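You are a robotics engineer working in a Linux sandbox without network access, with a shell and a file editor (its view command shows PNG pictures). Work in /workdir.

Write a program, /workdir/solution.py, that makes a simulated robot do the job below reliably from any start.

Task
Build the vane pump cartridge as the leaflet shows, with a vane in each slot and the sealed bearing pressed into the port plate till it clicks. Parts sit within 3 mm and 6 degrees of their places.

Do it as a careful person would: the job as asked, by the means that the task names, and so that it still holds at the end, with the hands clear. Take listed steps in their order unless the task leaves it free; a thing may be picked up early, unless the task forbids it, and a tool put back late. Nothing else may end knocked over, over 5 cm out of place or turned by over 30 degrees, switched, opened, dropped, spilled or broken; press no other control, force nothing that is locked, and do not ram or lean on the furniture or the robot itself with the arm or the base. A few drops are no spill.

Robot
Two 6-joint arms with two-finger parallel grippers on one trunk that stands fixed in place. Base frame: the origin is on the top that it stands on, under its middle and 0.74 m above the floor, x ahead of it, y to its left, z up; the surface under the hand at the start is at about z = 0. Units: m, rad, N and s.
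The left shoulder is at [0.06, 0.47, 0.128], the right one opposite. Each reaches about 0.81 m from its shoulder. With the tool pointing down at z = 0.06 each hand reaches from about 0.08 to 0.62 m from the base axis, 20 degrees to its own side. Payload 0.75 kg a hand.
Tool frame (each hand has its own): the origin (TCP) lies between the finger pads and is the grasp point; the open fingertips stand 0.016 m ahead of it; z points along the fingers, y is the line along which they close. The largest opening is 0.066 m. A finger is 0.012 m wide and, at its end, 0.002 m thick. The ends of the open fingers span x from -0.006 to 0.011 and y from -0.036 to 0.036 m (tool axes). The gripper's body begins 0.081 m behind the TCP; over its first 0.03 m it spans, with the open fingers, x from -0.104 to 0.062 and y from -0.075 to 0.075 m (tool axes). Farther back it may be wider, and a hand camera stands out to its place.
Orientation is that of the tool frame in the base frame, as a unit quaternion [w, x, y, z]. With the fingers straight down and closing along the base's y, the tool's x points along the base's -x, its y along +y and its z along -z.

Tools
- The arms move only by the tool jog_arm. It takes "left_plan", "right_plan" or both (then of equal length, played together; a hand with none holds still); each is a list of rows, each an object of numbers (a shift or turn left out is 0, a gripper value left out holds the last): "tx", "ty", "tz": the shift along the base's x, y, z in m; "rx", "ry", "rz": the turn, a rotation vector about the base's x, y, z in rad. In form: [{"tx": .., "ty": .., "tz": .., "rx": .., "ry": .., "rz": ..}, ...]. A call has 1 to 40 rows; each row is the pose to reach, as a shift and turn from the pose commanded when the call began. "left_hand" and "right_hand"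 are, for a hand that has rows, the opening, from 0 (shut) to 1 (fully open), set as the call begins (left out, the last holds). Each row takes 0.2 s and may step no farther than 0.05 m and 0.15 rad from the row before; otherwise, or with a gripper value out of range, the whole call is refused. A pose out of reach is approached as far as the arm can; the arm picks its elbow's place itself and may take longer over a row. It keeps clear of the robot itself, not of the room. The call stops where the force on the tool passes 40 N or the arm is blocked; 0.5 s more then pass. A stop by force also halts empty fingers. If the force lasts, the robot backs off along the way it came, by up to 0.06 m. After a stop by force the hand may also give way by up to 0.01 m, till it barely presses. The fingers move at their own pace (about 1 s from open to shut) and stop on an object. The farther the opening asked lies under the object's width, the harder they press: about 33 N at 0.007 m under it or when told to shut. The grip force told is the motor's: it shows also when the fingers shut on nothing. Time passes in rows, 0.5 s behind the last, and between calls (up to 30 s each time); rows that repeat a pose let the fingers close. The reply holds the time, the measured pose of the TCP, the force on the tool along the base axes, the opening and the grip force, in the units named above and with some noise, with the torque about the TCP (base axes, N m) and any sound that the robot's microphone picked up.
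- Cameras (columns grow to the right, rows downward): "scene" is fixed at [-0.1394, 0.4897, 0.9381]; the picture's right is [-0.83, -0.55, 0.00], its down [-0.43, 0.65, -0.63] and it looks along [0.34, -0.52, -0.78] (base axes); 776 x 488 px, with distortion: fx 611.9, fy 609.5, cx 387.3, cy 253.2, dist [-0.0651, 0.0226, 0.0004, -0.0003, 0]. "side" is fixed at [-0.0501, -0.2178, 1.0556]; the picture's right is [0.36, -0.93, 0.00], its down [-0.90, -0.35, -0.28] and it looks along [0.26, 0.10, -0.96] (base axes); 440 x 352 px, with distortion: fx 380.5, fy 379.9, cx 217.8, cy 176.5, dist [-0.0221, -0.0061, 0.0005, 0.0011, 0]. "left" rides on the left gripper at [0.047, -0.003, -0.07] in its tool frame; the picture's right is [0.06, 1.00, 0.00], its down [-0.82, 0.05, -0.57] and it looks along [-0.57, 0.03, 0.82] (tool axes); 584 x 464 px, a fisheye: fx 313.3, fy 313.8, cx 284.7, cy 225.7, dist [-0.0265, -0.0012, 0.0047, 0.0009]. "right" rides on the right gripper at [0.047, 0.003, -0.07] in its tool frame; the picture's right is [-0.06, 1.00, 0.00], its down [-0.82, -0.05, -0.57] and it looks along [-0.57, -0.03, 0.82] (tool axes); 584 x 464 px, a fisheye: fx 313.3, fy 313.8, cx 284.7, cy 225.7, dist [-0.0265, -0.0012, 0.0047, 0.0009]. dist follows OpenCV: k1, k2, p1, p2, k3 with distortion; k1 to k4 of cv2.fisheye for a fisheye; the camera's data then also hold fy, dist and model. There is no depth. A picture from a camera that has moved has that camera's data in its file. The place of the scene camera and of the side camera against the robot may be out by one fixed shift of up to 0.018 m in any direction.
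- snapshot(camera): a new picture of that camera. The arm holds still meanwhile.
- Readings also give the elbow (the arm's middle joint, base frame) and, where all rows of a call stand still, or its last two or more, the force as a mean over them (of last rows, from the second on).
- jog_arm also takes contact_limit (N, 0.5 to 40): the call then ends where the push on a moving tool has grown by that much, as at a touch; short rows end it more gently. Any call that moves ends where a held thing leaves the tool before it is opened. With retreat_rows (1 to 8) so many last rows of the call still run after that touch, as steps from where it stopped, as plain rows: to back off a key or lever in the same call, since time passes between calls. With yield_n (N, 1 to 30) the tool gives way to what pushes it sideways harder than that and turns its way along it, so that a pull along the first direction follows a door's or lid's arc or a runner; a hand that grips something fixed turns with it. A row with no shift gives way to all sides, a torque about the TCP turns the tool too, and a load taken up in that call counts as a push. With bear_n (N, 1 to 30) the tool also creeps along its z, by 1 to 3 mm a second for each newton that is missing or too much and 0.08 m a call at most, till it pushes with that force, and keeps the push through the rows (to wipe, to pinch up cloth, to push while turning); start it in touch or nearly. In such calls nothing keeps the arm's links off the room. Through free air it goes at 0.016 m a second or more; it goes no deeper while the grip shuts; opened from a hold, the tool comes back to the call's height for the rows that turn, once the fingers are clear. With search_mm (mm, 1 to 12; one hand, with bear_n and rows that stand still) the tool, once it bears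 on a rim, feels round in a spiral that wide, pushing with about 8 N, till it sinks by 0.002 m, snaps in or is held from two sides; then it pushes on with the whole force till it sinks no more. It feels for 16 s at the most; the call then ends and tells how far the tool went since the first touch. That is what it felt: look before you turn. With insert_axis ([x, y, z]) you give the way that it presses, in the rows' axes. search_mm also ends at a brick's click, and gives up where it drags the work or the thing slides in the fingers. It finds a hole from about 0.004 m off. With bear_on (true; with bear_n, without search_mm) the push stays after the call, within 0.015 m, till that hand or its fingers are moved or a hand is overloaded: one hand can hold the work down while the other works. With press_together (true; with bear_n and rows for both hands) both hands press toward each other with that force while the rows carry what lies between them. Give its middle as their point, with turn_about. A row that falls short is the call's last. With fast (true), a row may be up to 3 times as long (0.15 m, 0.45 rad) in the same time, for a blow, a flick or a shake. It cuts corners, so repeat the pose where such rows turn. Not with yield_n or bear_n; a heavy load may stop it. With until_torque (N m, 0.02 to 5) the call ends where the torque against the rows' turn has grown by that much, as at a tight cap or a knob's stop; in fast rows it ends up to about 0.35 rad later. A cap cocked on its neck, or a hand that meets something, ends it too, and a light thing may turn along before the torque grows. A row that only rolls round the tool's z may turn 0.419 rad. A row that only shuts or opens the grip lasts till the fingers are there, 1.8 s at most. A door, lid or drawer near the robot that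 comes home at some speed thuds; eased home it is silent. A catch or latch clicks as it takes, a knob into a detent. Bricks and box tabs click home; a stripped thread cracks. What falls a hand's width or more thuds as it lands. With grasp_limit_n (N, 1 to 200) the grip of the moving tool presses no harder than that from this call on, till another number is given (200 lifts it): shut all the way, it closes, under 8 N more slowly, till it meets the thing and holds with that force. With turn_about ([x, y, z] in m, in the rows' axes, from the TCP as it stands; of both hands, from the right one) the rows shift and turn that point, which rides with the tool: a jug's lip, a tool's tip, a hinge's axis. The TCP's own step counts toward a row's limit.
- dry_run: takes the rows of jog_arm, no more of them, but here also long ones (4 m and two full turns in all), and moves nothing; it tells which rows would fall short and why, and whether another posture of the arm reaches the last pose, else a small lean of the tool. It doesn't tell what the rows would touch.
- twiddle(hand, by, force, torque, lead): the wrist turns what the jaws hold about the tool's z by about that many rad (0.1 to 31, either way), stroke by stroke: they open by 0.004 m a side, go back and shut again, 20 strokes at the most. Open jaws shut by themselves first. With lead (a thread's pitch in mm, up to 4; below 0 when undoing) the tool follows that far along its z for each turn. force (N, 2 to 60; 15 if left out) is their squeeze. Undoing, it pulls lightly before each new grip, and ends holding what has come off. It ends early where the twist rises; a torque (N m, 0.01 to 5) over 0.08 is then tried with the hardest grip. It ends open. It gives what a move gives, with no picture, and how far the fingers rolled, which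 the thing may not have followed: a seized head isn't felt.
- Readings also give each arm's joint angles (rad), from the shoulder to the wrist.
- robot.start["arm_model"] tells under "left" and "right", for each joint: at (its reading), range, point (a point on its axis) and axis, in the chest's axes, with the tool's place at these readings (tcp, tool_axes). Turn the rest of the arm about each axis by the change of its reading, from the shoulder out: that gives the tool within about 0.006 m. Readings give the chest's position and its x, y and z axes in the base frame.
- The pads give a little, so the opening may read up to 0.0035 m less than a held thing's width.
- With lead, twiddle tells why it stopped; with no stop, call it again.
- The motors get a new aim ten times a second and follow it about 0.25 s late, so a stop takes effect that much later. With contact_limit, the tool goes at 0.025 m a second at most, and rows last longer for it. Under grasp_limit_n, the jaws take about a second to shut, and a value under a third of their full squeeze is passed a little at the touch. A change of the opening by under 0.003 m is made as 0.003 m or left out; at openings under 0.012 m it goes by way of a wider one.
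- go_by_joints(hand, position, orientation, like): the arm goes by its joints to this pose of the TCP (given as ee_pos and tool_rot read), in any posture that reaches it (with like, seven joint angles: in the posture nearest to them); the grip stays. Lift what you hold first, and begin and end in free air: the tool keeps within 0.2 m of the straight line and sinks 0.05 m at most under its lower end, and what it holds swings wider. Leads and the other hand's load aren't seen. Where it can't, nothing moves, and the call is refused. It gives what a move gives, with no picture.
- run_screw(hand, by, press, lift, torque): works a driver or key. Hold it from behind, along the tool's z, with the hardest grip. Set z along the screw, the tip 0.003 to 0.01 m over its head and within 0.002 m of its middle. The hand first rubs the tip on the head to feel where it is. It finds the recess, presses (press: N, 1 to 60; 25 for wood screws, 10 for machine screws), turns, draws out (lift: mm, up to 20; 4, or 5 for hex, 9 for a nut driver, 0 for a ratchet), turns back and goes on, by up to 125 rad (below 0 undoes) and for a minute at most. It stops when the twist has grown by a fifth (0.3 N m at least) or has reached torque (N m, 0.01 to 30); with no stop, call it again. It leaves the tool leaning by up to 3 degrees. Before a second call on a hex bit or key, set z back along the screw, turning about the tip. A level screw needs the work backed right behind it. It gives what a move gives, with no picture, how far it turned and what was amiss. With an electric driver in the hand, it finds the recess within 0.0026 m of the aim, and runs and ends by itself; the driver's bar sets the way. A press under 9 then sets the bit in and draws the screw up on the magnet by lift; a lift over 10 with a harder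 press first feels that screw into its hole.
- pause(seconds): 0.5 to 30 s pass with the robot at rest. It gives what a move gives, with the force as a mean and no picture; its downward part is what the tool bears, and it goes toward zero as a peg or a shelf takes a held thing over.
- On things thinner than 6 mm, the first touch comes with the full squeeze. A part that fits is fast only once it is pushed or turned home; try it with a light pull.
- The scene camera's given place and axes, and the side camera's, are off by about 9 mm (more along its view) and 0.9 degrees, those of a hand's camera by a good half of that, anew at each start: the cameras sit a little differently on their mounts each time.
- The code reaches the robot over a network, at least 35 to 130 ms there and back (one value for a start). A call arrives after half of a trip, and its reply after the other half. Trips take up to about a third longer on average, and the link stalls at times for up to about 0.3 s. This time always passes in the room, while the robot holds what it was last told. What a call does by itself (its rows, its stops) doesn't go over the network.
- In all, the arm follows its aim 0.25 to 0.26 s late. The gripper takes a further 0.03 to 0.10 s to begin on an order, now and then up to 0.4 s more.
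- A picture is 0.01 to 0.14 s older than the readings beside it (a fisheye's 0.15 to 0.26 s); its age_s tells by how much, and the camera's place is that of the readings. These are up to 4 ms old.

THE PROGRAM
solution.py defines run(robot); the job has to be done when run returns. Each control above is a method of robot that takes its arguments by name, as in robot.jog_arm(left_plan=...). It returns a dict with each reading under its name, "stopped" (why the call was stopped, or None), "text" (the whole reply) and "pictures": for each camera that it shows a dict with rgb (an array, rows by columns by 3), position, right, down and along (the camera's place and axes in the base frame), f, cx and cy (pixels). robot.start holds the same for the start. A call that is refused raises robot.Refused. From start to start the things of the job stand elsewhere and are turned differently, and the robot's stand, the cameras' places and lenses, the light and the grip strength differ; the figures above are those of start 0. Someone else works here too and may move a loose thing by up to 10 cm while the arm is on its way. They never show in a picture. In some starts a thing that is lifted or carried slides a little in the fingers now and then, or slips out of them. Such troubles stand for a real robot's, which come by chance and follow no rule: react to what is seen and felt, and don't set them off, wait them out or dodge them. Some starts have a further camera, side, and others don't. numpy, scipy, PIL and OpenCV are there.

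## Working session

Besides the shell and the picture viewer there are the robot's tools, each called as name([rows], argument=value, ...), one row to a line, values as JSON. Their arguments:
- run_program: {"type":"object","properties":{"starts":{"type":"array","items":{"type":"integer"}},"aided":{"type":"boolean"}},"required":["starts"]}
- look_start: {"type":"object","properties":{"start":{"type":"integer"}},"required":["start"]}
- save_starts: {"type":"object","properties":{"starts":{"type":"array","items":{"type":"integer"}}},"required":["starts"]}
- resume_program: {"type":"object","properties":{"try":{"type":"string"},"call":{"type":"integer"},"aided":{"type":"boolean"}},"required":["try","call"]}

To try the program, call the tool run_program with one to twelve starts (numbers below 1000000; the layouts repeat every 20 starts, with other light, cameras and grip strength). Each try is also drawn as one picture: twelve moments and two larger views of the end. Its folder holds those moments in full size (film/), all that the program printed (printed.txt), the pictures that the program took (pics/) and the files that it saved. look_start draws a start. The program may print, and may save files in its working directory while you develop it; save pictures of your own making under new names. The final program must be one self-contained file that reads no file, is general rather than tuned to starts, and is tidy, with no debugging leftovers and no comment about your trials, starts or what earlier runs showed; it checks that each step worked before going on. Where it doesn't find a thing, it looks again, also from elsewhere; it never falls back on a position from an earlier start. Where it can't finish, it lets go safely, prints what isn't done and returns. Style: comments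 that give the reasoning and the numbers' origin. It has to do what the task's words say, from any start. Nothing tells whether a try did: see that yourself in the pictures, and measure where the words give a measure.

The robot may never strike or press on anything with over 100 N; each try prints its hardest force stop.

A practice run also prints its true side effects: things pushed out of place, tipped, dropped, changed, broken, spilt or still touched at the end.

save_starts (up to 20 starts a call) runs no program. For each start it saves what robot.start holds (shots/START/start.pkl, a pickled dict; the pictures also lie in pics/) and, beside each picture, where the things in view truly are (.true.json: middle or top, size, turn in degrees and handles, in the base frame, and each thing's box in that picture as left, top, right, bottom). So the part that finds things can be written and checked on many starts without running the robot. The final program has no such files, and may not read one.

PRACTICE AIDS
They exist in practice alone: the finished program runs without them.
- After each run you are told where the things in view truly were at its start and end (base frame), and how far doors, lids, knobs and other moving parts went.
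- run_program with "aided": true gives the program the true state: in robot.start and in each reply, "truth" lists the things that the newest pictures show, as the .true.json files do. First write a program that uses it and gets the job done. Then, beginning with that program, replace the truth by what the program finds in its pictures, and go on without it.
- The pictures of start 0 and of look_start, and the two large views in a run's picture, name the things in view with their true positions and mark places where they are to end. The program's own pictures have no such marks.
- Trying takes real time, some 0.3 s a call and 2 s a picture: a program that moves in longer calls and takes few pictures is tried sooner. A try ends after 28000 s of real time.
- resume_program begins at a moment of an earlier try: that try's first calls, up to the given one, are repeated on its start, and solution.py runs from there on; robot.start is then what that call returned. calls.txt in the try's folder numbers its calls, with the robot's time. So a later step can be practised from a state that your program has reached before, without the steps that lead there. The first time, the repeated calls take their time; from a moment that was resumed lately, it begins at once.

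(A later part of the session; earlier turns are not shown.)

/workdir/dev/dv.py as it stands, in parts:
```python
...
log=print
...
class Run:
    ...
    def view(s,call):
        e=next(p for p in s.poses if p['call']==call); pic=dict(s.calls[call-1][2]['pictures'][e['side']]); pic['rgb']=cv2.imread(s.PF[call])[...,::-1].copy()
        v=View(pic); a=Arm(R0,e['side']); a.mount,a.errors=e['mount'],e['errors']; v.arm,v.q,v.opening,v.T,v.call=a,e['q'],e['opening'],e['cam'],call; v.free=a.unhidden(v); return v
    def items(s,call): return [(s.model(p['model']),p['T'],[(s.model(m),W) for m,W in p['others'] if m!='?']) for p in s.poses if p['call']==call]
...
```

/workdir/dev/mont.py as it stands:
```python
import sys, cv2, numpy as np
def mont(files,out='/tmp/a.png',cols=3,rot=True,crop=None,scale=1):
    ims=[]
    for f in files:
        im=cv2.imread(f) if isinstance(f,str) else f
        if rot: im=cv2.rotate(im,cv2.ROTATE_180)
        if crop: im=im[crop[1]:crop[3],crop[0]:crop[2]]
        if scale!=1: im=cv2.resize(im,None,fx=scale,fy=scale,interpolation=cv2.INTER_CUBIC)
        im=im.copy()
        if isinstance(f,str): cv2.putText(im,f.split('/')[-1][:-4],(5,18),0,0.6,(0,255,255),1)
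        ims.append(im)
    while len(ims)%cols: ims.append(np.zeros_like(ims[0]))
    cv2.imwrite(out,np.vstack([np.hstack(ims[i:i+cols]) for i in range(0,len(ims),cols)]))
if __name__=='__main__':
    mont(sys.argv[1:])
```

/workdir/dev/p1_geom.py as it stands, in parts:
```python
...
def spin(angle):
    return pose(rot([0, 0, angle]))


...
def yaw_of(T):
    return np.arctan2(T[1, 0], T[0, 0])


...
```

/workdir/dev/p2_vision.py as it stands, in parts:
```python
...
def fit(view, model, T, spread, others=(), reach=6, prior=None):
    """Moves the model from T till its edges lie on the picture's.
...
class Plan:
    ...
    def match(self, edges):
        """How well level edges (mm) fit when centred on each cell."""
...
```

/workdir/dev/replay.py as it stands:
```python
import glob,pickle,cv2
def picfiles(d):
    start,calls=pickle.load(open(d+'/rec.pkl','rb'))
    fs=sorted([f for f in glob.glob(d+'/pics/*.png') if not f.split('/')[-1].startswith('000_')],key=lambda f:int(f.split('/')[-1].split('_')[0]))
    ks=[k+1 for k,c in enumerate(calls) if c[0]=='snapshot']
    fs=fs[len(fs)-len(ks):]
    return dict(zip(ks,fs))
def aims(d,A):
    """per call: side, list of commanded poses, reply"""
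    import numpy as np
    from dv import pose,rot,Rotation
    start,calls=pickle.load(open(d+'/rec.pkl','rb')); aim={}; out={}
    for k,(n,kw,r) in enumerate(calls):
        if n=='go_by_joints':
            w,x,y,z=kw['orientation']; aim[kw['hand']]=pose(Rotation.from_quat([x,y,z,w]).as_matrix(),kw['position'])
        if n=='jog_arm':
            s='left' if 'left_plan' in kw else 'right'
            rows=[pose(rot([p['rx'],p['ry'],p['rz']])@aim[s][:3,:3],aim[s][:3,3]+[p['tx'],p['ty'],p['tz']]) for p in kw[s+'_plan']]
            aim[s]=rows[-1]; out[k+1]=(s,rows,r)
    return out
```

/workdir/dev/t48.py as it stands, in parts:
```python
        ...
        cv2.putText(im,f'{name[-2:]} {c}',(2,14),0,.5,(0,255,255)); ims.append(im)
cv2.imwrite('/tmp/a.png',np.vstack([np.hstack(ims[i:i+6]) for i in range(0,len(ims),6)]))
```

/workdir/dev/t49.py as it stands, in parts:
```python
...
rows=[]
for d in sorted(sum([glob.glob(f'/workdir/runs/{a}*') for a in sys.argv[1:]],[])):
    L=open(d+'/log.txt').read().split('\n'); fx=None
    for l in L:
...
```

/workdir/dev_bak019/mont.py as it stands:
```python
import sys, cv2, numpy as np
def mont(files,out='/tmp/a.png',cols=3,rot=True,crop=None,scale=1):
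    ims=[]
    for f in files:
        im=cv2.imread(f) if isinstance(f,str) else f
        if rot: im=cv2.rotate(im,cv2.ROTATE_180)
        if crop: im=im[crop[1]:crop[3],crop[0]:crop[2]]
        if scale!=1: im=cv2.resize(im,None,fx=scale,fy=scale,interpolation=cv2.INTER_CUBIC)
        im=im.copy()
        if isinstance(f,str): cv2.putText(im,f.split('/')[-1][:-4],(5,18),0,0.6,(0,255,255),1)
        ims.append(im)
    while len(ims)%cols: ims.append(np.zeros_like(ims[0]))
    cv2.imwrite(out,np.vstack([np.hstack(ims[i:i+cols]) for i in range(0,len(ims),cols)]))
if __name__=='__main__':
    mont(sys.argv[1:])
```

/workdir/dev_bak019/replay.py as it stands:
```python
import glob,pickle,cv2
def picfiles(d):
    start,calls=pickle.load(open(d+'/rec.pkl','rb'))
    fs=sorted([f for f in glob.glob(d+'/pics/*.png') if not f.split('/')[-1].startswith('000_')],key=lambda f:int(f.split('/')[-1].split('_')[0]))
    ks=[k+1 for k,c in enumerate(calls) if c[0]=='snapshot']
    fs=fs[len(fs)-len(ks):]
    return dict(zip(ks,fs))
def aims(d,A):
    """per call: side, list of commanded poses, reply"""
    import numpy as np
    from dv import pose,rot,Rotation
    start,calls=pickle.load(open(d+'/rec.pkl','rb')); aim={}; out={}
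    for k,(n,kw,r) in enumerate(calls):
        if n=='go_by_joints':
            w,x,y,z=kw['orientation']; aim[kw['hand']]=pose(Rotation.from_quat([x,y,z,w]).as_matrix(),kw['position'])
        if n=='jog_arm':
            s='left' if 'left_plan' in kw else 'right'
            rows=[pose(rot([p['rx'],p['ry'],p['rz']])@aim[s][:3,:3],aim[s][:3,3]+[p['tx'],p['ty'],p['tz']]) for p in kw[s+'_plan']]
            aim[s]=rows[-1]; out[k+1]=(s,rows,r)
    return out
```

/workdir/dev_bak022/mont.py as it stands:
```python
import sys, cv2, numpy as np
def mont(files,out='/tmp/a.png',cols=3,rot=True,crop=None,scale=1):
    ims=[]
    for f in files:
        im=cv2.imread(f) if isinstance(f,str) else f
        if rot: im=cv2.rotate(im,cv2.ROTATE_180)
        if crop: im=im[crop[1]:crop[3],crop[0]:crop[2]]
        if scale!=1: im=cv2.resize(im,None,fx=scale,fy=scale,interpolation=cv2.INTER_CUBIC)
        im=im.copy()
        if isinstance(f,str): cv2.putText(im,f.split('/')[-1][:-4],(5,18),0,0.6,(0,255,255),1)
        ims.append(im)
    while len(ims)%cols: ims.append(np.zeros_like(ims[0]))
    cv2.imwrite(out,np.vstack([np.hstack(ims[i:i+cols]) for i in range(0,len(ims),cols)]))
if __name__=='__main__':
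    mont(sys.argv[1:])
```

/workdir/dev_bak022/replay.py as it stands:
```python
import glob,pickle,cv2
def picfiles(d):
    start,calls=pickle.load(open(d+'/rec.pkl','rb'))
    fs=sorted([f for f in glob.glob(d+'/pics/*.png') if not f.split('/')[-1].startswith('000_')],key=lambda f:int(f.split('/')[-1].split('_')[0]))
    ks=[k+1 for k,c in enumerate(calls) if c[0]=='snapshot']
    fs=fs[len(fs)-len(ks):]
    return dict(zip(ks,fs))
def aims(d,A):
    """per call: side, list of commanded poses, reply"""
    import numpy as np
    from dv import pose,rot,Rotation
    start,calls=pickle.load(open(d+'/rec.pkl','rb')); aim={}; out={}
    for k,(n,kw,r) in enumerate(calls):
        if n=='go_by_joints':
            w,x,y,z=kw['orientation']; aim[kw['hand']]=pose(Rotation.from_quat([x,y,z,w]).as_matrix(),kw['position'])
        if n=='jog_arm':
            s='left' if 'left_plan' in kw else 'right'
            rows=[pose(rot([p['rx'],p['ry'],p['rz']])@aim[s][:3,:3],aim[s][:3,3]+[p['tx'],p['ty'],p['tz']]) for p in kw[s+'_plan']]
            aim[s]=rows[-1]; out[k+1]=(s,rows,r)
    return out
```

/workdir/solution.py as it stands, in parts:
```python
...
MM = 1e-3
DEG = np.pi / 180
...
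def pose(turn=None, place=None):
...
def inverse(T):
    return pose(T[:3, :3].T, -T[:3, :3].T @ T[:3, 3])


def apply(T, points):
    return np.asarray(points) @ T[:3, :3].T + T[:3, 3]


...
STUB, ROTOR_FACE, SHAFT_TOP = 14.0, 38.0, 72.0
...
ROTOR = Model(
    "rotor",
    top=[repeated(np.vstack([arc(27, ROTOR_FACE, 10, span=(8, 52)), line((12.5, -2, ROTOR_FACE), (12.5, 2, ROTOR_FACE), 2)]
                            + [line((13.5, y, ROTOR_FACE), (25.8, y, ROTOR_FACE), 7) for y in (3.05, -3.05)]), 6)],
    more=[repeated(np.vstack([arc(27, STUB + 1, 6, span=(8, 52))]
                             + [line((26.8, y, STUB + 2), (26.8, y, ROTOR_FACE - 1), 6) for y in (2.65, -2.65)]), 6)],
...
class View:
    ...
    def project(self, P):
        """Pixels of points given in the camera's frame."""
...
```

run_program(starts=[80,83,85,91,81,82])

```text
start 80: the program ran to its end; ended at 823 s after 367 calls; force stops 0; side effects: none; picture: runs/034_start80/film.png
truly, at the start (base frame, m): cam ring middle [0.161, 0.188, 0.012], turned 87.0 degrees; slotted rotor middle [0.391, 0.188, 0.036], turned 44.0 degrees; carbon vane middle [0.204, -0.12, 0.016], turned -30.0 degrees; carbon vane middle [0.188, -0.148, 0.016], turned -30.0 degrees; carbon vane middle [0.172, -0.175, 0.016], turned -30.0 degrees; carbon vane middle [0.156, -0.203, 0.016], turned -30.0 degrees; carbon vane middle [0.14, -0.231, 0.016], turned -30.0 degrees; carbon vane middle [0.124, -0.258, 0.016], turned -30.0 degrees; port plate middle [0.358, -0.176, 0.01], turned 64.0 degrees; sealed bearing middle [0.343, -0.375, 0.005], turned -66.0 degrees; rotor block middle [0.27, 0.285, 0.008], turned -90.0 degrees; leaflet middle [0.565, -0.081, 0.133], turned -92.0 degrees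; vane sets carton middle [0.68, 0.51, 0.025], turned -94.0 degrees; vane rack middle [0.164, -0.189, 0.006], turned -120.0 degrees; dowel pins carton middle [0.68, -0.52, 0.025], turned -85.0 degrees
truly, at the end (base frame, m): cam ring middle [0.235, 0.0, 0.058], turned -90.0 degrees; slotted rotor middle [0.235, 0.0, 0.068], turned -149.0 degrees; carbon vane middle [0.235, 0.021, 0.058], turned -91.0 degrees; carbon vane middle [0.252, 0.01, 0.058], turned -149.0 degrees; carbon vane middle [0.217, 0.01, 0.058], turned -30.0 degrees; carbon vane middle [0.252, -0.01, 0.058], turned 151.0 degrees; carbon vane middle [0.217, -0.01, 0.058], turned 30.0 degrees; carbon vane middle [0.235, -0.02, 0.058], turned 91.0 degrees; port plate middle [0.235, 0.0, 0.08], turned 90.0 degrees; sealed bearing middle [0.235, 0.0, 0.09], turned 115.0 degrees; rotor block middle [0.27, 0.285, 0.008], turned -90.0 degrees; vane rack middle [0.163, -0.196, 0.006], turned -120.0 degrees
Setback: the bearing is not where it was
Done: all parts are seen in their seats, and the bearing has clicked home.

start 83: the program ran to its end; ended at 907 s after 391 calls; force stops 0; side effects: none; picture: runs/034_start83/film.png
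truly, at the start (base frame, m): cam ring middle [0.381, 0.166, 0.012], turned 141.0 degrees; slotted rotor middle [0.091, 0.033, 0.036], turned -7.0 degrees; carbon vane middle [0.195, -0.137, 0.016], turned 24.0 degrees; carbon vane middle [0.208, -0.167, 0.016], turned 24.0 degrees; carbon vane middle [0.221, -0.196, 0.016], turned 24.0 degrees; carbon vane middle [0.234, -0.225, 0.016], turned 24.0 degrees; carbon vane middle [0.247, -0.254, 0.016], turned 24.0 degrees; carbon vane middle [0.26, -0.284, 0.016], turned 24.0 degrees; port plate middle [0.399, -0.033, 0.01], turned -155.0 degrees; sealed bearing middle [0.107, -0.203, 0.005], turned 42.0 degrees; vane rack middle [0.227, -0.211, 0.006], turned -66.0 degrees; leaflet middle [0.587, 0.106, 0.133], turned -92.0 degrees; rotor block middle [0.27, 0.285, 0.008], turned -90.0 degrees
truly, at the end (base frame, m): cam ring middle [0.235, 0.0, 0.058], turned -90.0 degrees; slotted rotor middle [0.235, 0.0, 0.068], turned -148.0 degrees; carbon vane middle [0.252, -0.009, 0.058], turned 153.0 degrees; carbon vane middle [0.234, 0.02, 0.058], turned -88.0 degrees; carbon vane middle [0.252, 0.011, 0.058], turned -148.0 degrees; carbon vane middle [0.218, 0.009, 0.058], turned -28.0 degrees; carbon vane middle [0.236, -0.02, 0.058], turned 92.0 degrees; carbon vane middle [0.218, -0.01, 0.058], turned -148.0 degrees; port plate middle [0.235, 0.0, 0.08], turned 90.0 degrees; sealed bearing middle [0.235, 0.0, 0.09], turned -138.0 degrees; rotor block middle [0.27, 0.285, 0.008], turned -90.0 degrees; vane rack middle [0.223, -0.215, 0.006], turned -66.0 degrees
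Done: all parts are seen in their seats, and the bearing has clicked home.

start 85: the program ran to its end; ended at 786 s after 351 calls; force stops 0; side effects: none; picture: runs/034_start85/film.png
truly, at the start (base frame, m): cam ring middle [0.376, -0.079, 0.012], turned -102.0 degrees; slotted rotor middle [0.382, 0.189, 0.036], turned 91.0 degrees; carbon vane middle [0.155, -0.253, 0.016], turned 35.0 degrees; carbon vane middle [0.174, -0.28, 0.016], turned 35.0 degrees; carbon vane middle [0.192, -0.306, 0.016], turned 35.0 degrees; carbon vane middle [0.21, -0.332, 0.016], turned 35.0 degrees; carbon vane middle [0.228, -0.358, 0.016], turned 35.0 degrees; carbon vane middle [0.246, -0.385, 0.016], turned 35.0 degrees; port plate middle [0.012, -0.143, 0.01], turned -44.0 degrees; sealed bearing middle [0.427, -0.205, 0.005], turned -154.0 degrees; vane rack middle [0.201, -0.319, 0.006], turned -55.0 degrees; vane sets carton middle [0.68, 0.41, 0.025], turned -94.0 degrees; leaflet middle [0.616, -0.17, 0.133], turned -92.0 degrees; rotor block middle [0.27, 0.185, 0.008], turned -90.0 degrees
truly, at the end (base frame, m): cam ring middle [0.235, -0.1, 0.058], turned 90.0 degrees; slotted rotor middle [0.235, -0.1, 0.068], turned 28.0 degrees; carbon vane middle [0.252, -0.111, 0.058], turned 148.0 degrees; carbon vane middle [0.254, -0.09, 0.058], turned -151.0 degrees; carbon vane middle [0.218, -0.09, 0.058], turned -31.0 degrees; carbon vane middle [0.218, -0.109, 0.058], turned 29.0 degrees; carbon vane middle [0.235, -0.08, 0.058], turned -91.0 degrees; carbon vane middle [0.234, -0.121, 0.058], turned 88.0 degrees; port plate middle [0.235, -0.1, 0.08], turned 90.0 degrees; sealed bearing middle [0.235, -0.1, 0.09], turned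 -155.0 degrees; vane rack middle [0.199, -0.32, 0.006], turned -54.0 degrees; rotor block middle [0.27, 0.185, 0.008], turned -90.0 degrees
Done: all parts are seen in their seats, and the bearing has clicked home.

start 91: the program ran to its end; ended at 786 s after 351 calls; force stops 0; side effects: none; picture: runs/034_start91/film.png
truly, at the start (base frame, m): cam ring middle [0.383, 0.094, 0.012], turned 26.0 degrees; slotted rotor middle [0.375, -0.072, 0.036], turned -102.0 degrees; carbon vane middle [0.175, -0.094, 0.016], turned 25.0 degrees; carbon vane middle [0.189, -0.123, 0.016], turned 25.0 degrees; carbon vane middle [0.202, -0.152, 0.016], turned 25.0 degrees; carbon vane middle [0.215, -0.182, 0.016], turned 25.0 degrees; carbon vane middle [0.229, -0.211, 0.016], turned 25.0 degrees; carbon vane middle [0.242, -0.24, 0.016], turned 25.0 degrees; port plate middle [0.056, -0.132, 0.01], turned -171.0 degrees; sealed bearing middle [0.312, -0.234, 0.005], turned 68.0 degrees; rotor block middle [0.32, 0.235, 0.008], turned -90.0 degrees; vane rack middle [0.209, -0.167, 0.006], turned -65.0 degrees; leaflet middle [0.595, 0.001, 0.133], turned -78.0 degrees
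truly, at the end (base frame, m): cam ring middle [0.285, -0.05, 0.058], turned 90.0 degrees; slotted rotor middle [0.285, -0.05, 0.068], turned 89.0 degrees; carbon vane middle [0.285, -0.031, 0.058], turned -91.0 degrees; carbon vane middle [0.302, -0.041, 0.058], turned -150.0 degrees; carbon vane middle [0.285, -0.072, 0.058], turned -91.0 degrees; carbon vane middle [0.267, -0.04, 0.058], turned 149.0 degrees; port plate middle [0.285, -0.05, 0.08], turned 90.0 degrees; sealed bearing middle [0.285, -0.05, 0.09], turned -112.0 degrees; rotor block middle [0.32, 0.235, 0.008], turned -90.0 degrees; vane rack middle [0.207, -0.17, 0.006], turned -66.0 degrees
Done: all parts are seen in their seats, and the bearing has clicked home.

start 81: the program ran to its end; ended at 968 s after 422 calls; force stops 0; side effects: none; picture: runs/034_start81/film.png
truly, at the start (base frame, m): cam ring middle [0.343, 0.204, 0.012], turned -156.0 degrees; slotted rotor middle [0.184, 0.051, 0.036], turned -18.0 degrees; carbon vane middle [0.271, -0.125, 0.016], turned -11.0 degrees; carbon vane middle [0.265, -0.156, 0.016], turned -11.0 degrees; carbon vane middle [0.259, -0.188, 0.016], turned -11.0 degrees; carbon vane middle [0.252, -0.219, 0.016], turned -11.0 degrees; carbon vane middle [0.246, -0.25, 0.016], turned -11.0 degrees; carbon vane middle [0.239, -0.282, 0.016], turned -11.0 degrees; port plate middle [0.376, -0.09, 0.01], turned 80.0 degrees; sealed bearing middle [0.424, -0.331, 0.005], turned 16.0 degrees; vane rack middle [0.255, -0.203, 0.006], turned -101.0 degrees; leaflet middle [0.627, 0.144, 0.133], turned -88.0 degrees; rotor block middle [0.32, 0.335, 0.008], turned -90.0 degrees
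truly, at the end (base frame, m): cam ring middle [0.285, 0.05, 0.058], turned -90.0 degrees; slotted rotor middle [0.285, 0.05, 0.068], turned 148.0 degrees; port plate middle [0.285, 0.05, 0.08], turned 90.0 degrees; sealed bearing middle [0.285, 0.05, 0.09], turned -164.0 degrees; rotor block middle [0.32, 0.335, 0.008], turned -90.0 degrees; vane rack middle [0.25, -0.207, 0.006], turned -102.0 degrees
Done: all parts are seen in their seats, and the bearing has clicked home.

start 82: the program ran to its end; ended at 1103 s after 472 calls; force stops 0; side effects: none; picture: runs/034_start82/film.png
truly, at the start (base frame, m): cam ring middle [0.446, 0.18, 0.012], turned 104.0 degrees; slotted rotor middle [0.348, 0.325, 0.033], turned 54.0 degrees; carbon vane middle [0.242, -0.094, 0.016], turned 8.0 degrees; carbon vane middle [0.246, -0.126, 0.016], turned 8.0 degrees; carbon vane middle [0.25, -0.158, 0.016], turned 8.0 degrees; carbon vane middle [0.255, -0.189, 0.016], turned 8.0 degrees; carbon vane middle [0.259, -0.221, 0.016], turned 8.0 degrees; carbon vane middle [0.263, -0.253, 0.016], turned 8.0 degrees; port plate middle [0.262, 0.212, 0.01], turned 97.0 degrees; sealed bearing middle [0.141, 0.066, 0.005], turned -15.0 degrees; vane rack middle [0.253, -0.173, 0.006], turned -82.0 degrees; rotor block middle [0.271, 0.324, 0.008], turned -93.0 degrees; leaflet middle [0.627, 0.139, 0.133], turned -92.0 degrees
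truly, at the end (base frame, m): cam ring middle [0.285, 0.05, 0.058], turned 90.0 degrees; slotted rotor middle [0.285, 0.05, 0.068], turned -91.0 degrees; carbon vane middle [0.268, 0.06, 0.058], turned -30.0 degrees; port plate middle [0.285, 0.05, 0.08], turned 90.0 degrees; sealed bearing middle [0.285, 0.05, 0.09], turned -61.0 degrees; rotor block middle [0.271, 0.324, 0.008], turned -93.0 degrees; vane rack middle [0.253, -0.176, 0.006], turned -82.0 degrees
Done: all parts are seen in their seats, and the bearing has clicked home.
```

```bash
cd /workdir/dev; cp ../solution.py ../solution_ok034.txt; cat > t50.py <<'E'
# rectified overhead view after the sixth vane, one per run
from dv import *
import sys,re
ims=[]
for d in sorted(sum([glob.glob(f'/workdir/runs/{a}*') for a in sys.argv[1:]],[])):
    name=d.split('/')[-1]
    R=Run(name); calls=[int(l.split(']')[0][1:]) for l in open(R.d+'/log.txt') if '   slot' in l]
    for c in calls[-1:]:
        v=R.view(c); T=[t for m,t,_ in R.items(c) if m is ROTOR][-1]
        T=pose(None,T[:3,3]); x,y=np.meshgrid(np.arange(-34,34,.2),np.arange(34,-34,-.2))
        P=np.dstack([x,y,np.full_like(x,ROTOR_FACE)])*MM
        uv=v.project(apply(inverse(v.T)@T,P)).astype(np.float32)
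        im=cv2.remap(v.rgb[...,::-1],uv[...,0],uv[...,1],cv2.INTER_CUBIC)
        im=(255*(im/255.)**.6).astype(np.uint8)
        for r in (13,27,30):
            for a in np.arange(0,360,4)*DEG: im[int(170+5*r*np.sin(a)),int(170+5*r*np.cos(a))]=(0,0,255)
        cv2.putText(im,f'{name[-3:]} {c}',(2,14),0,.5,(0,255,255)); ims.append(im)
while len(ims)%3: ims.append(ims[0]*0)
cv2.imwrite('/tmp/a.png',np.vstack([np.hstack(ims[i:i+3]) for i in range(0,len(ims),3)]))
E
python3 t50.py 034; for d in ../runs/034*; do echo $d; grep -E "felt|seated False|SETBACK|wide|square|found|relay" $d/log.txt | cut -c1-120; done
```

```text
../runs/034_start80
[314] === SETBACK the bearing is not where it was
[322] === found bearing [13.95 14.   10.  ] merit 1.65 [ 274.93 -424.54   -4.53   -0.18   -0.12   -0.  ]
../runs/034_start81
[155] === relay vane [ 7.   2.4 24. ] right lean -10 cost 3.5 [0.14 0.04]
[228]  felt [-0.78 -0.56 10.4   1.83  0.14  0.06]
[234] === relay vane [ 7.   2.4 24. ] right lean -10 cost 3.6 [0.14 0.04]
[281] === relay vane [ 7.   2.4 24. ] right lean -10 cost 3.6 [0.14 0.04]
../runs/034_start82
[75] === found rotor [26.8  26.98 38.  ] merit 1.36 [334.15 322.91   4.99  14.81  30.33  48.05]
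[197] === relay vane [ 7.   2.4 24. ] right lean -10 cost 3.8 [ 0.14 -0.02]
[247] === relay vane [ 7.   2.4 24. ] right lean -10 cost 3.8 [ 0.16 -0.04]
[296] === relay vane [ 7.   2.4 24. ] right lean -10 cost 4.3 [ 0.16 -0.04]
[347] === relay vane [ 7.   2.4 24. ] right lean -10 cost 4.5 [ 0.16 -0.04]
[393]  felt [-0.91 -1.09  9.76 -1.39  0.46 -0.31]
../runs/034_start83
[50] === found rotor [26.8  26.98 38.  ] merit 1.21 [93.78 33.88 -0.98  0.43 -0.45 52.65]
[109]   wide 0.52 0.68
[116]  felt [-1.83 -2.68 11.84 -0.81  1.36  0.27]
[118]  felt [ 0.33  1.06 -0.77 -0.55  1.02  0.78]
[294]  felt [-0.86  1.48 10.03  1.1  -0.21 -0.18]
[300] === square 7.9
../runs/034_start85
[296]  felt [-1.12 -1.02 11.25  1.63 -0.59 -4.3 ]
[298]  felt [-0.2  -1.05  3.89  1.47 -0.71 -5.16]
../runs/034_start91
[58] === found port plate [41.98 42.   19.  ] merit 1.56 [  53.18 -134.56   -0.17    0.74    0.51   98.54]
[85]  felt [ 0.65  0.26  2.55 -0.72  1.76  0.94]
```

View /tmp/a.png

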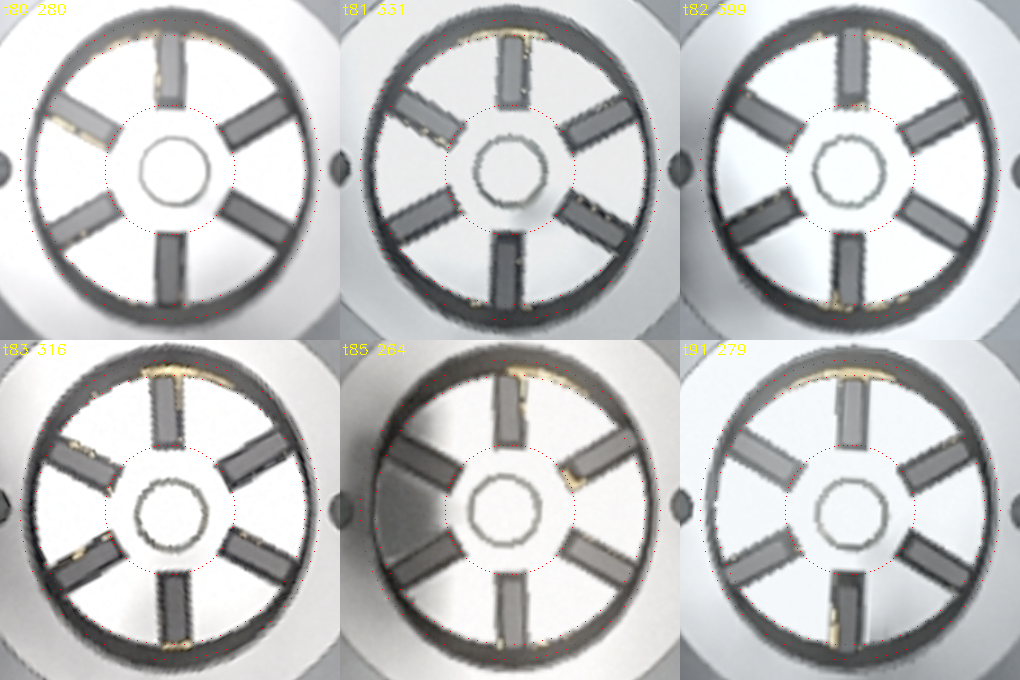

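```bash
cd /workdir/dev; for d in ../runs/02[2-9]_* ../runs/034*; do n=$(grep -c " press " $d/log.txt); [ $n -gt 0 ] && echo "${d#../runs/} $n $(grep ' press ' $d/log.txt | tail -n 2 | sed 's/.*\] \[//; s/\]//' | awk -F, '{printf "%s ", $3}')"; done | column -c 200; grep -A40 "direct port plate" ../runs/034_start85/log.txt | cut -c1-140 | sed -n 12,42p
```

```text
[278]   held port plate score 0.63 n 224 [-0.78 -0.22 -1.55 -0.38  0.44  1.44] w 35.6 y 0.2
[278]   sight fixture 9 score 0.62 n 638 [ 0.08  1.61  1.01  0.19  0.11 -0.24] tilt 0.2
[279]   land 0 [-0.15 -0.79 -2.94]
[280]   held port plate score 0.62 n 223 [ 0.01  0.02  0.05  0.02  0.09 -1.93] w 35.6 y 0.1
[280]   sight fixture 9 score 0.52 n 181 [ 0.39 -0.45 -1.27 -0.23  0.35  0.04] tilt 0.2
[280]  seat off [-1.46 -0.93 -1.6  -0.1   0.2  -2.16]
[281]   land 1 [0.72 0.22 0.1 ]
[282]   held port plate score 0.64 n 225 [ 0.01  0.03 -0.02 -0.14 -0.04  1.38] w 35.6 y 0.2
[282]   sight fixture 9 score 0.57 n 212 [ 0.29 -0.38 -0.15  0.29 -0.08 -0.13] tilt 0.2
[282]  seat off [ 0.65  1.12  0.22 -0.56 -0.1   1.5 ]
[283]   land 2 [ 0.62 -1.04 -1.14]
[284]   held port plate score 0.62 n 225 [ 0.03 -0.02 -0.02 -0.01  0.02 -0.22] w 35.6 y 0.2
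[284]   sight fixture 9 score 0.62 n 197 [ 0.03  0.43  0.04 -0.41 -0.    0.23] tilt 0.2
[284]  seat off [ 0.56 -2.24 -1.21  0.43  0.12 -0.42]
[285]   land 3 [-0.01  0.23 -0.12]
[286]   held port plate score 0.58 n 224 [ 0.01 -0.01  0.01 -0.02  0.08 -1.95] w 35.6 y 0.1
[286]   sight fixture 9 score 0.57 n 208 [-0.39 -0.6   0.11  0.33  0.03 -0.14] tilt 0.1
[286]  seat off [ 0.41  1.51 -0.24 -0.22 -0.11 -1.78]
[287]   land 4 [-1.1  -0.6  -0.87]
[288]   held port plate score 0.60 n 223 [-0.01 -0.01 -0.    0.01 -0.01  0.78] w 35.6 y 0.1
[288]   sight fixture 9 score 0.55 n 175 [ 0.49  0.13 -0.06 -0.17 -0.11 -0.05] tilt 0.1
[288]  seat off [-1.36 -1.08 -0.82  0.1   0.03  0.92]
[289]   land 5 [ 0.34  0.2  -0.42]
[290]   held port plate score 0.59 n 223 [ 0.01 -0.01 -0.02 -0.04 -0.01 -0.32] w 35.6 y 0.1
[290]   sight fixture 9 score 0.58 n 209 [-0.45  0.29 -0.16  0.04  0.11  0.15] tilt 0.1
[290]  seat off [ 0.54 -0.02 -0.27 -0.08  0.01 -0.6 ]
[291]   sink 8.0 lag 0.5 [-0.28 -0.43] [0.2, -0.7, 1.1]
[292]   sink 8.0 lag 1.3 [-0.73 -0.37] [0.1, 0.5, 0.3]
[293]   sink 8.0 lag 3.2 [-0.57 -0.11] [0.4, -1.2, 7.3]
[294]   sink 7.8 lag 11.0 [-0.5 -0.2] [1.4, -2.4, 17.3]bash: column: command not found
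```

```bash
cd /workdir/dev; for d in ../runs/02[2-9]_* ../runs/034*; do n=$(grep -c " press " $d/log.txt); [ $n -gt 0 ] && echo -n "$n:$(grep ' press ' $d/log.txt | tail -n 2 | sed 's/.*\] \[//; s/\]//' | awk -F, '{printf "%s", $3}'); "; done; echo;  grep -A14 "direct port plate" ../runs/034_start85/log.txt | cut -c1-140; python3 see.py 034_start85 271,275,278,290 2 150 2
```

```text
7: 25.7 30.2; 9: 33.6 39.6; 8: 31.4 35.5; 6: 22.0 25.6; 5: 21.3 25.6; 4: 15.0 19.2; 7: 26.5 28.1; 7: 30.4 36.8; 5: 21.7 29.4; 5: 22.5 27.4; 6: 27.1 32.6; 5: 18.6 20.0; 7: 23.4 25.4; 6: 20.9 25.1; 8: 26.9 30.5; 7: 30.8 35.2; 6: 22.5 26.8; 6: 20.0 24.7; 5: 24.7 28.2; 6: 21.4 24.9; 6: 20.5 25.7; 8: 27.1 30.8; 6: 19.1 21.9; 6: 26.9 30.1; 6: 28.1 32.4; 5: 17.9 21.2; 6: 21.7 27.1; 6: 21.0 20.6; 6: 26.6 31.7; 5: 20.9 24.6; 5: 19.0 23.7; 6: 24.5 30.0; 8: 26.2 30.9; 7: 25.3 28.6; 6: 17.3 22.9; 5: 17.5 17.6; 7: 32.5 37.1; 7: 22.8 26.8; 
[264] === direct port plate [41.98 42.   19.  ] right lean 0 cost 0.0 [ 0.24 -0.1 ]
[267]   sight port plate 1 score 0.83 n 291 [-1.57  0.63 -1.66 -1.48  0.38 -0.53] tilt 1.5
[268]   land 0 [-0.09  0.4   1.27]
[269]   sight port plate 1 score 0.65 n 267 [ 0.52  0.89  1.73  1.97 -0.55 -0.33] tilt 0.5
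[269]  pick off [ 1.05 -1.03  0.43  0.33  0.14  0.06]
[270]   land 1 [-0.18 -0.22 -0.02]
[271]   sight port plate 1 score 0.61 n 248 [ 0.   -0.11  0.31 -0.07 -0.02  0.09] tilt 0.5
[271]  pick off [-0.3   0.05  0.33 -0.16 -0.25 -0.03]
[272]  closed 35.7 32.8 [0.0, -2.7, 4.9]
[274]  lifted 35.7 [0.0, 0.5, -10.2]
[275]   held port plate score 0.64 n 221 [-0.41 -0.16  0.07 -0.1   0.4   1.07] w 35.7 y 0.0
[278]   held port plate score 0.63 n 224 [-0.78 -0.22 -1.55 -0.38  0.44  1.44] w 35.6 y 0.2
[278]   sight fixture 9 score 0.62 n 638 [ 0.08  1.61  1.01  0.19  0.11 -0.24] tilt 0.2
[279]   land 0 [-0.15 -0.79 -2.94]
[280]   held port plate score 0.62 n 223 [ 0.01  0.02  0.05  0.02  0.09 -1.93] w 35.6 y 0.1
```

View /tmp/a.png

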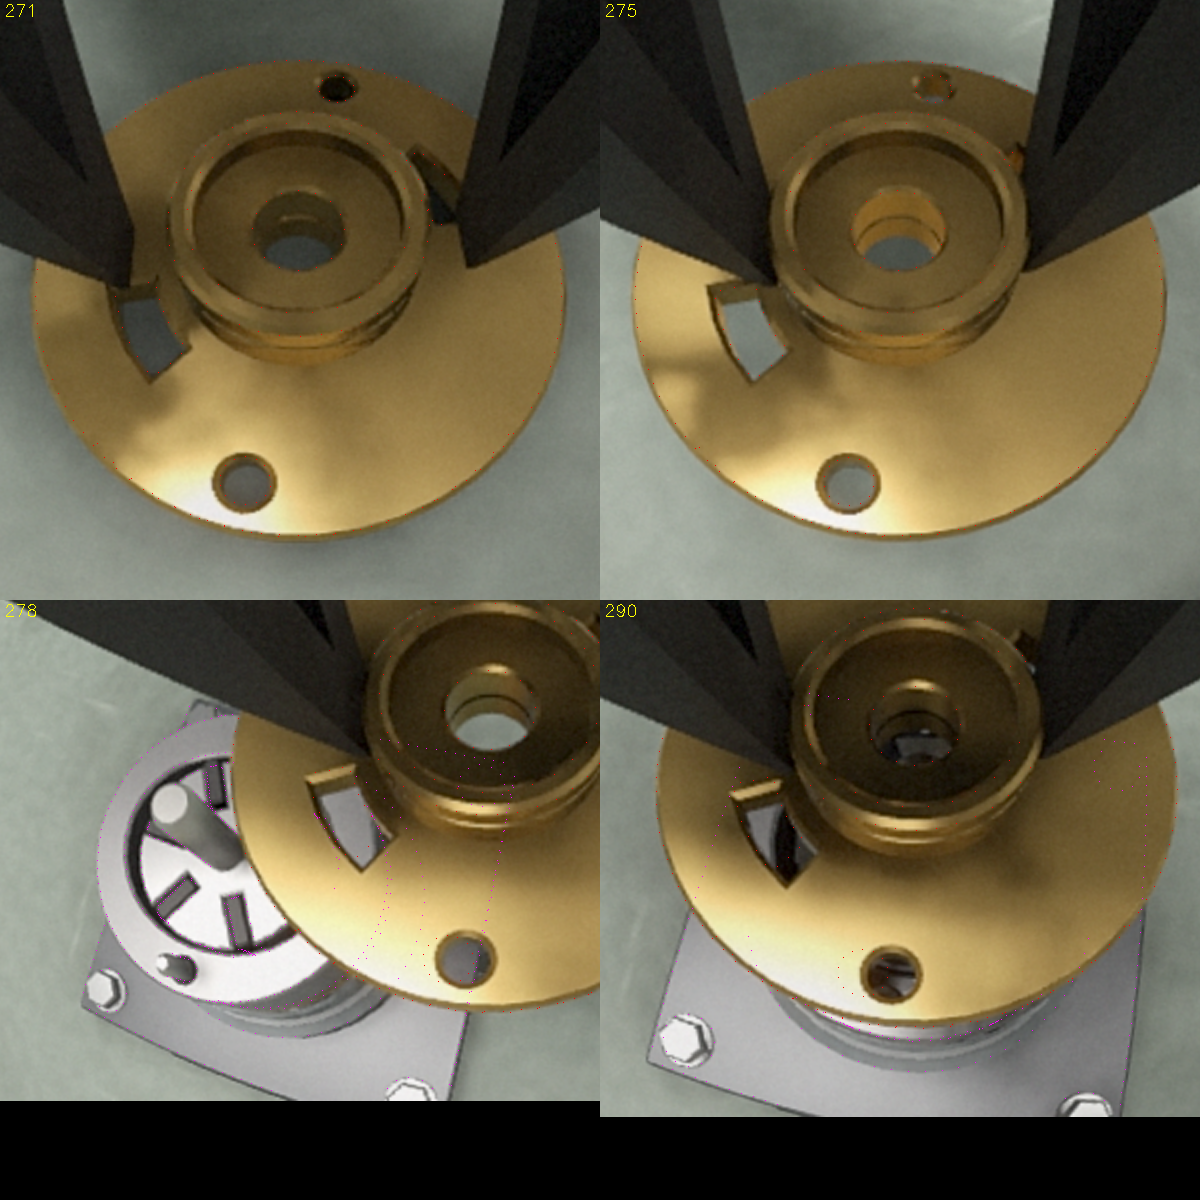

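```bash
cd /workdir/dev; cat > t51.py <<'E'
# does trying several turns improve the in-hand fit?
from dv import *
import sys,re
for d in sorted(sum([glob.glob(f'/workdir/runs/{a}*') for a in sys.argv[1:]],[])):
    name=d.split('/')[-1]; R=Run(name)
    for l in open(d+'/log.txt'):
        m=re.match(r'\[(\d+)\]   held (cam ring|rotor|port plate) score ([\d.]+)',l)
        if not m: continue
        c=int(m[1]); v=R.view(c); model,T,_=R.items(c)[0]
        fs=[fit(v,model,T@spin(a*DEG),(0.7,0.8,2.5,1.5,2.5,1.5),reach=4) for a in (0,-12,-8,-4,4,8,12)]
        b=max(fs,key=lambda f:f.score); dy=yaw_of(inverse(T)@b.T)/DEG
        if abs(dy)>1.2: print(name,c,m[2],m[3],'dyaw %.1f'%dy,np.array([f.score for f in fs]),np.array([yaw_of(inverse(T)@f.T)/DEG for f in fs]).round(1))
E
python3 t51.py 028 029 034; for d in ../runs/02[2-9]_* ../runs/034*; do f=$(grep ' press ' $d/log.txt | tail -n 1 | sed 's/.*\] \[//; s/\]//' | awk -F, '$3>34{print $3}'); [ -n "$f" ] && echo $d $f && grep ' press ' $d/log.txt | tail -n 4; done
```

```text
028_start63 90 rotor 0.63 dyaw -1.7 [0.61 0.34 0.36 0.62 0.49 0.32 0.37] [  0.3 -13.3  -7.1  -1.7   1.6   8.9  13.4]
028_start63 92 rotor 0.67 dyaw 1.7 [0.65 0.38 0.4  0.61 0.68 0.36 0.32] [  0.  -13.1  -7.6  -1.1   1.7   5.   13.9]
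028_start65 55 cam ring 0.62 dyaw -8.4 [0.62 0.63 0.63 0.62 0.62 0.59 0.57] [  0.  -10.7  -8.4  -2.5   3.8   7.2  11.4]
028_start65 277 port plate 0.67 dyaw -2.6 [0.67 0.65 0.64 0.67 0.65 0.63 0.63] [  0.  -13.   -8.5  -2.6   4.6   7.4  11. ]
028_start65 280 port plate 0.63 dyaw -2.1 [0.61 0.61 0.58 0.63 0.59 0.55 0.57] [ -0.  -12.6  -7.9  -2.1   4.6   7.4  11.4]
028_start65 282 port plate 0.62 dyaw -2.0 [0.6  0.6  0.57 0.61 0.56 0.55 0.56] [ -0.7 -12.8  -8.7  -2.    4.8   7.8  11.4]
028_start72 56 cam ring 0.77 dyaw -2.7 [0.77 0.58 0.65 0.78 0.69 0.63 0.65] [ -0.3 -11.4  -6.5  -2.7   3.3   6.7  10.6]
028_start72 400 port plate 0.69 dyaw -1.3 [0.7  0.62 0.62 0.7  0.66 0.61 0.6 ] [ -1.  -11.8  -9.1  -1.3   2.5   8.6  11.7]
028_start74 86 rotor 0.55 dyaw 1.4 [0.56 0.34 0.41 0.56 0.57 0.37 0.37] [ -0.3 -12.6  -4.6  -1.6   1.4   6.3  11.3]
028_start74 88 rotor 0.64 dyaw 2.6 [0.6  0.38 0.37 0.6  0.64 0.37 0.4 ] [ -0.  -10.8  -9.2  -0.3   2.6   6.8  12.4]
029_start70 74 cam ring 0.70 dyaw -1.8 [0.71 0.69 0.68 0.71 0.69 0.56 0.55] [  0.1 -10.1  -6.7  -1.8   0.9   6.6  11.8]
029_start70 98 rotor 0.56 dyaw -1.9 [0.57 0.38 0.36 0.58 0.53 0.42 0.38] [ -0.  -12.8  -9.6  -1.9   1.6   4.4  13.2]
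029_start71 303 port plate 0.76 dyaw -2.1 [0.75 0.72 0.69 0.77 0.69 0.68 0.68] [  0.  -13.4  -8.5  -2.1   4.3   7.7  10.9]
029_start78 325 port plate 0.77 dyaw -2.4 [0.75 0.7  0.69 0.75 0.75 0.65 0.65] [  0.1 -11.8  -8.   -2.4   0.7   8.9  11. ]
029_start78 329 port plate 0.80 dyaw -2.8 [0.8  0.74 0.72 0.81 0.78 0.69 0.69] [  0.  -13.3  -8.   -2.8   0.5   9.   10.8]
029_start78 333 port plate 0.78 dyaw -2.8 [0.78 0.74 0.71 0.79 0.77 0.67 0.67] [  0.  -13.4  -7.9  -2.8   0.5   8.8  10.7]
029_start79 56 cam ring 0.58 dyaw 3.1 [0.61 0.68 0.67 0.63 0.7  0.59 0.55] [  0.4 -10.8  -8.4  -4.9   3.1   7.7  11.2]
029_start79 59 cam ring 0.73 dyaw 2.5 [0.74 0.64 0.66 0.68 0.8  0.67 0.67] [ -0.  -11.2  -8.7  -2.1   2.5   8.1  12.8]
029_start79 61 cam ring 0.71 dyaw 2.3 [0.7  0.64 0.67 0.69 0.81 0.71 0.68] [  0.1 -11.6  -9.2  -3.1   2.3   7.6  12.4]
029_start79 63 cam ring 0.71 dyaw 2.4 [0.71 0.67 0.64 0.69 0.82 0.69 0.69] [  0.  -11.6  -9.3  -2.5   2.4   7.6  12.5]
029_start79 289 port plate 0.72 dyaw 2.3 [0.72 0.64 0.67 0.71 0.74 0.69 0.68] [  0.  -12.1  -8.1  -2.3   2.3   8.2  11.7]
034_start81 55 cam ring 0.68 dyaw -10.4 [0.68 0.73 0.72 0.73 0.68 0.65 0.65] [  0.  -10.4  -7.5  -2.8   0.3   7.3  10.2]
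034_start82 417 port plate 0.64 dyaw -2.5 [0.63 0.59 0.58 0.63 0.58 0.57 0.56] [  0.2 -11.8  -7.6  -2.5   5.3   8.2  11.2]
034_start83 63 cam ring 0.66 dyaw -2.3 [0.66 0.5  0.56 0.67 0.6  0.58 0.58] [  0.2 -11.4  -6.7  -2.3   4.1   6.7  10.2]
034_start83 102 rotor 0.60 dyaw 1.9 [0.61 0.5  0.43 0.69 0.75 0.49 0.42] [  0.2 -13.5  -9.3  -1.4   1.9   5.9  15. ]
034_start83 333 port plate 0.68 dyaw 1.7 [0.65 0.58 0.58 0.61 0.71 0.58 0.6 ] [  0.1 -11.9  -7.8  -3.3   1.7   8.1  12.2]
034_start85 55 cam ring 0.66 dyaw -9.6 [0.66 0.64 0.66 0.61 0.57 0.56 0.6 ] [  0.1 -11.3  -9.6  -2.5   3.7   6.9  10.9]
034_start85 278 port plate 0.63 dyaw 3.7 [0.67 0.61 0.63 0.61 0.7  0.63 0.61] [  2.5 -12.1  -8.3  -4.7   3.7   8.2  11.7]
034_start85 280 port plate 0.62 dyaw 5.7 [0.62 0.61 0.62 0.62 0.73 0.66 0.66] [  0.1 -12.1  -6.5  -4.7   5.7   7.   11.6]
034_start85 282 port plate 0.64 dyaw 4.5 [0.64 0.62 0.63 0.62 0.72 0.67 0.63] [  0.8 -12.1  -7.7  -5.4   4.5   5.3  11. ]
034_start85 284 port plate 0.62 dyaw 4.7 [0.63 0.62 0.62 0.61 0.69 0.66 0.62] [  1.1 -11.8  -7.5  -5.6   4.7   5.6  10.8]
034_start85 286 port plate 0.58 dyaw 6.7 [0.58 0.59 0.6  0.6  0.67 0.68 0.61] [ -0.1 -11.7  -8.1  -4.    5.3   6.7  12.2]
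034_start85 288 port plate 0.60 dyaw 5.7 [0.6  0.61 0.61 0.63 0.7  0.7  0.61] [  0.7 -11.8  -6.3  -4.7   5.7   6.2  12.6]
034_start85 290 port plate 0.59 dyaw 6.1 [0.64 0.62 0.62 0.63 0.7  0.68 0.62] [  2.1 -11.5  -6.1  -4.4   6.1   7.2  12.5]
../runs/022_start24 39.6
[434]  press [ 0.31  1.12  1.51  1.    0.22 -0.14] [-4.8, 10.3, 22.1]
[435]  press [ 0.24  1.05  1.51  1.    0.22 -0.14] [-2.5, 5.8, 29.0]
[436]  press [ 0.23  1.2   1.63  1.25  0.2  -0.14] [-3.1, 6.1, 33.6]
[437]  press [ 0.24  0.36  2.47  1.57  0.33 -0.13] [-2.5, 5.2, 39.6]
../runs/022_start28 35.5
[455]  press [ 0.01  0.24 -0.17  0.72  0.57 -0.12] [-1.5, 2.8, 24.1]
[456]  press [-0.08  0.32 -0.07  0.97  0.54 -0.13] [-1.0, 4.2, 27.8]
[457]  press [-0.16  0.39  0.01  1.19  0.63 -0.14] [-2.4, 5.4, 31.4]
[458]  press [-0.19 -0.17  0.52  1.45  0.6  -0.16] [-0.9, 4.2, 35.5]
../runs/022_start35 36.8
[402]  press [-0.24 -0.39  0.11  0.02 -0.54 -0.08] [-0.4, 2.7, 21.4]
[403]  press [-0.11 -0.59  0.19  0.06 -0.96 -0.17] [0.0, 3.6, 26.1]
[404]  press [-0.01 -0.57  0.28  0.06 -1.21 -0.16] [-1.1, 3.7, 30.4]
[405]  press [ 0.28 -0.43  1.07  0.11 -1.37 -0.04] [-1.2, 4.7, 36.8]
../runs/025_start45 35.2
[489]  press [-0.97  0.    0.23 -0.36 -1.08 -0.04] [0.8, -0.7, 18.1]
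[490]  press [-0.88 -0.06  0.33 -0.53 -1.26 -0.05] [1.2, -2.9, 24.4]
[491]  press [-0.88 -0.06  0.43 -0.53 -1.26 -0.05] [-1.4, -6.4, 30.8]
[492]  press [-0.53 -0.1   1.3  -0.56 -1.52 -0.07] [-1.9, -4.7, 35.2]
../runs/034_start85 37.1
[345]  press [ 0.05 -0.25  1.15 -0.4  -0.17 -0.35] [-1.1, -5.0, 22.7]
[346]  press [-0.05 -0.26  1.21 -0.49  0.34 -0.3 ] [0.0, -3.6, 26.2]
[347]  press [-0.11 -0.15  1.29 -0.55  0.43 -0.31] [-1.4, -7.2, 32.5]
[348]  press [-0.76 -0.21  2.49 -0.52  0.59 -0.32] [-1.6, -9.3, 37.1]
```

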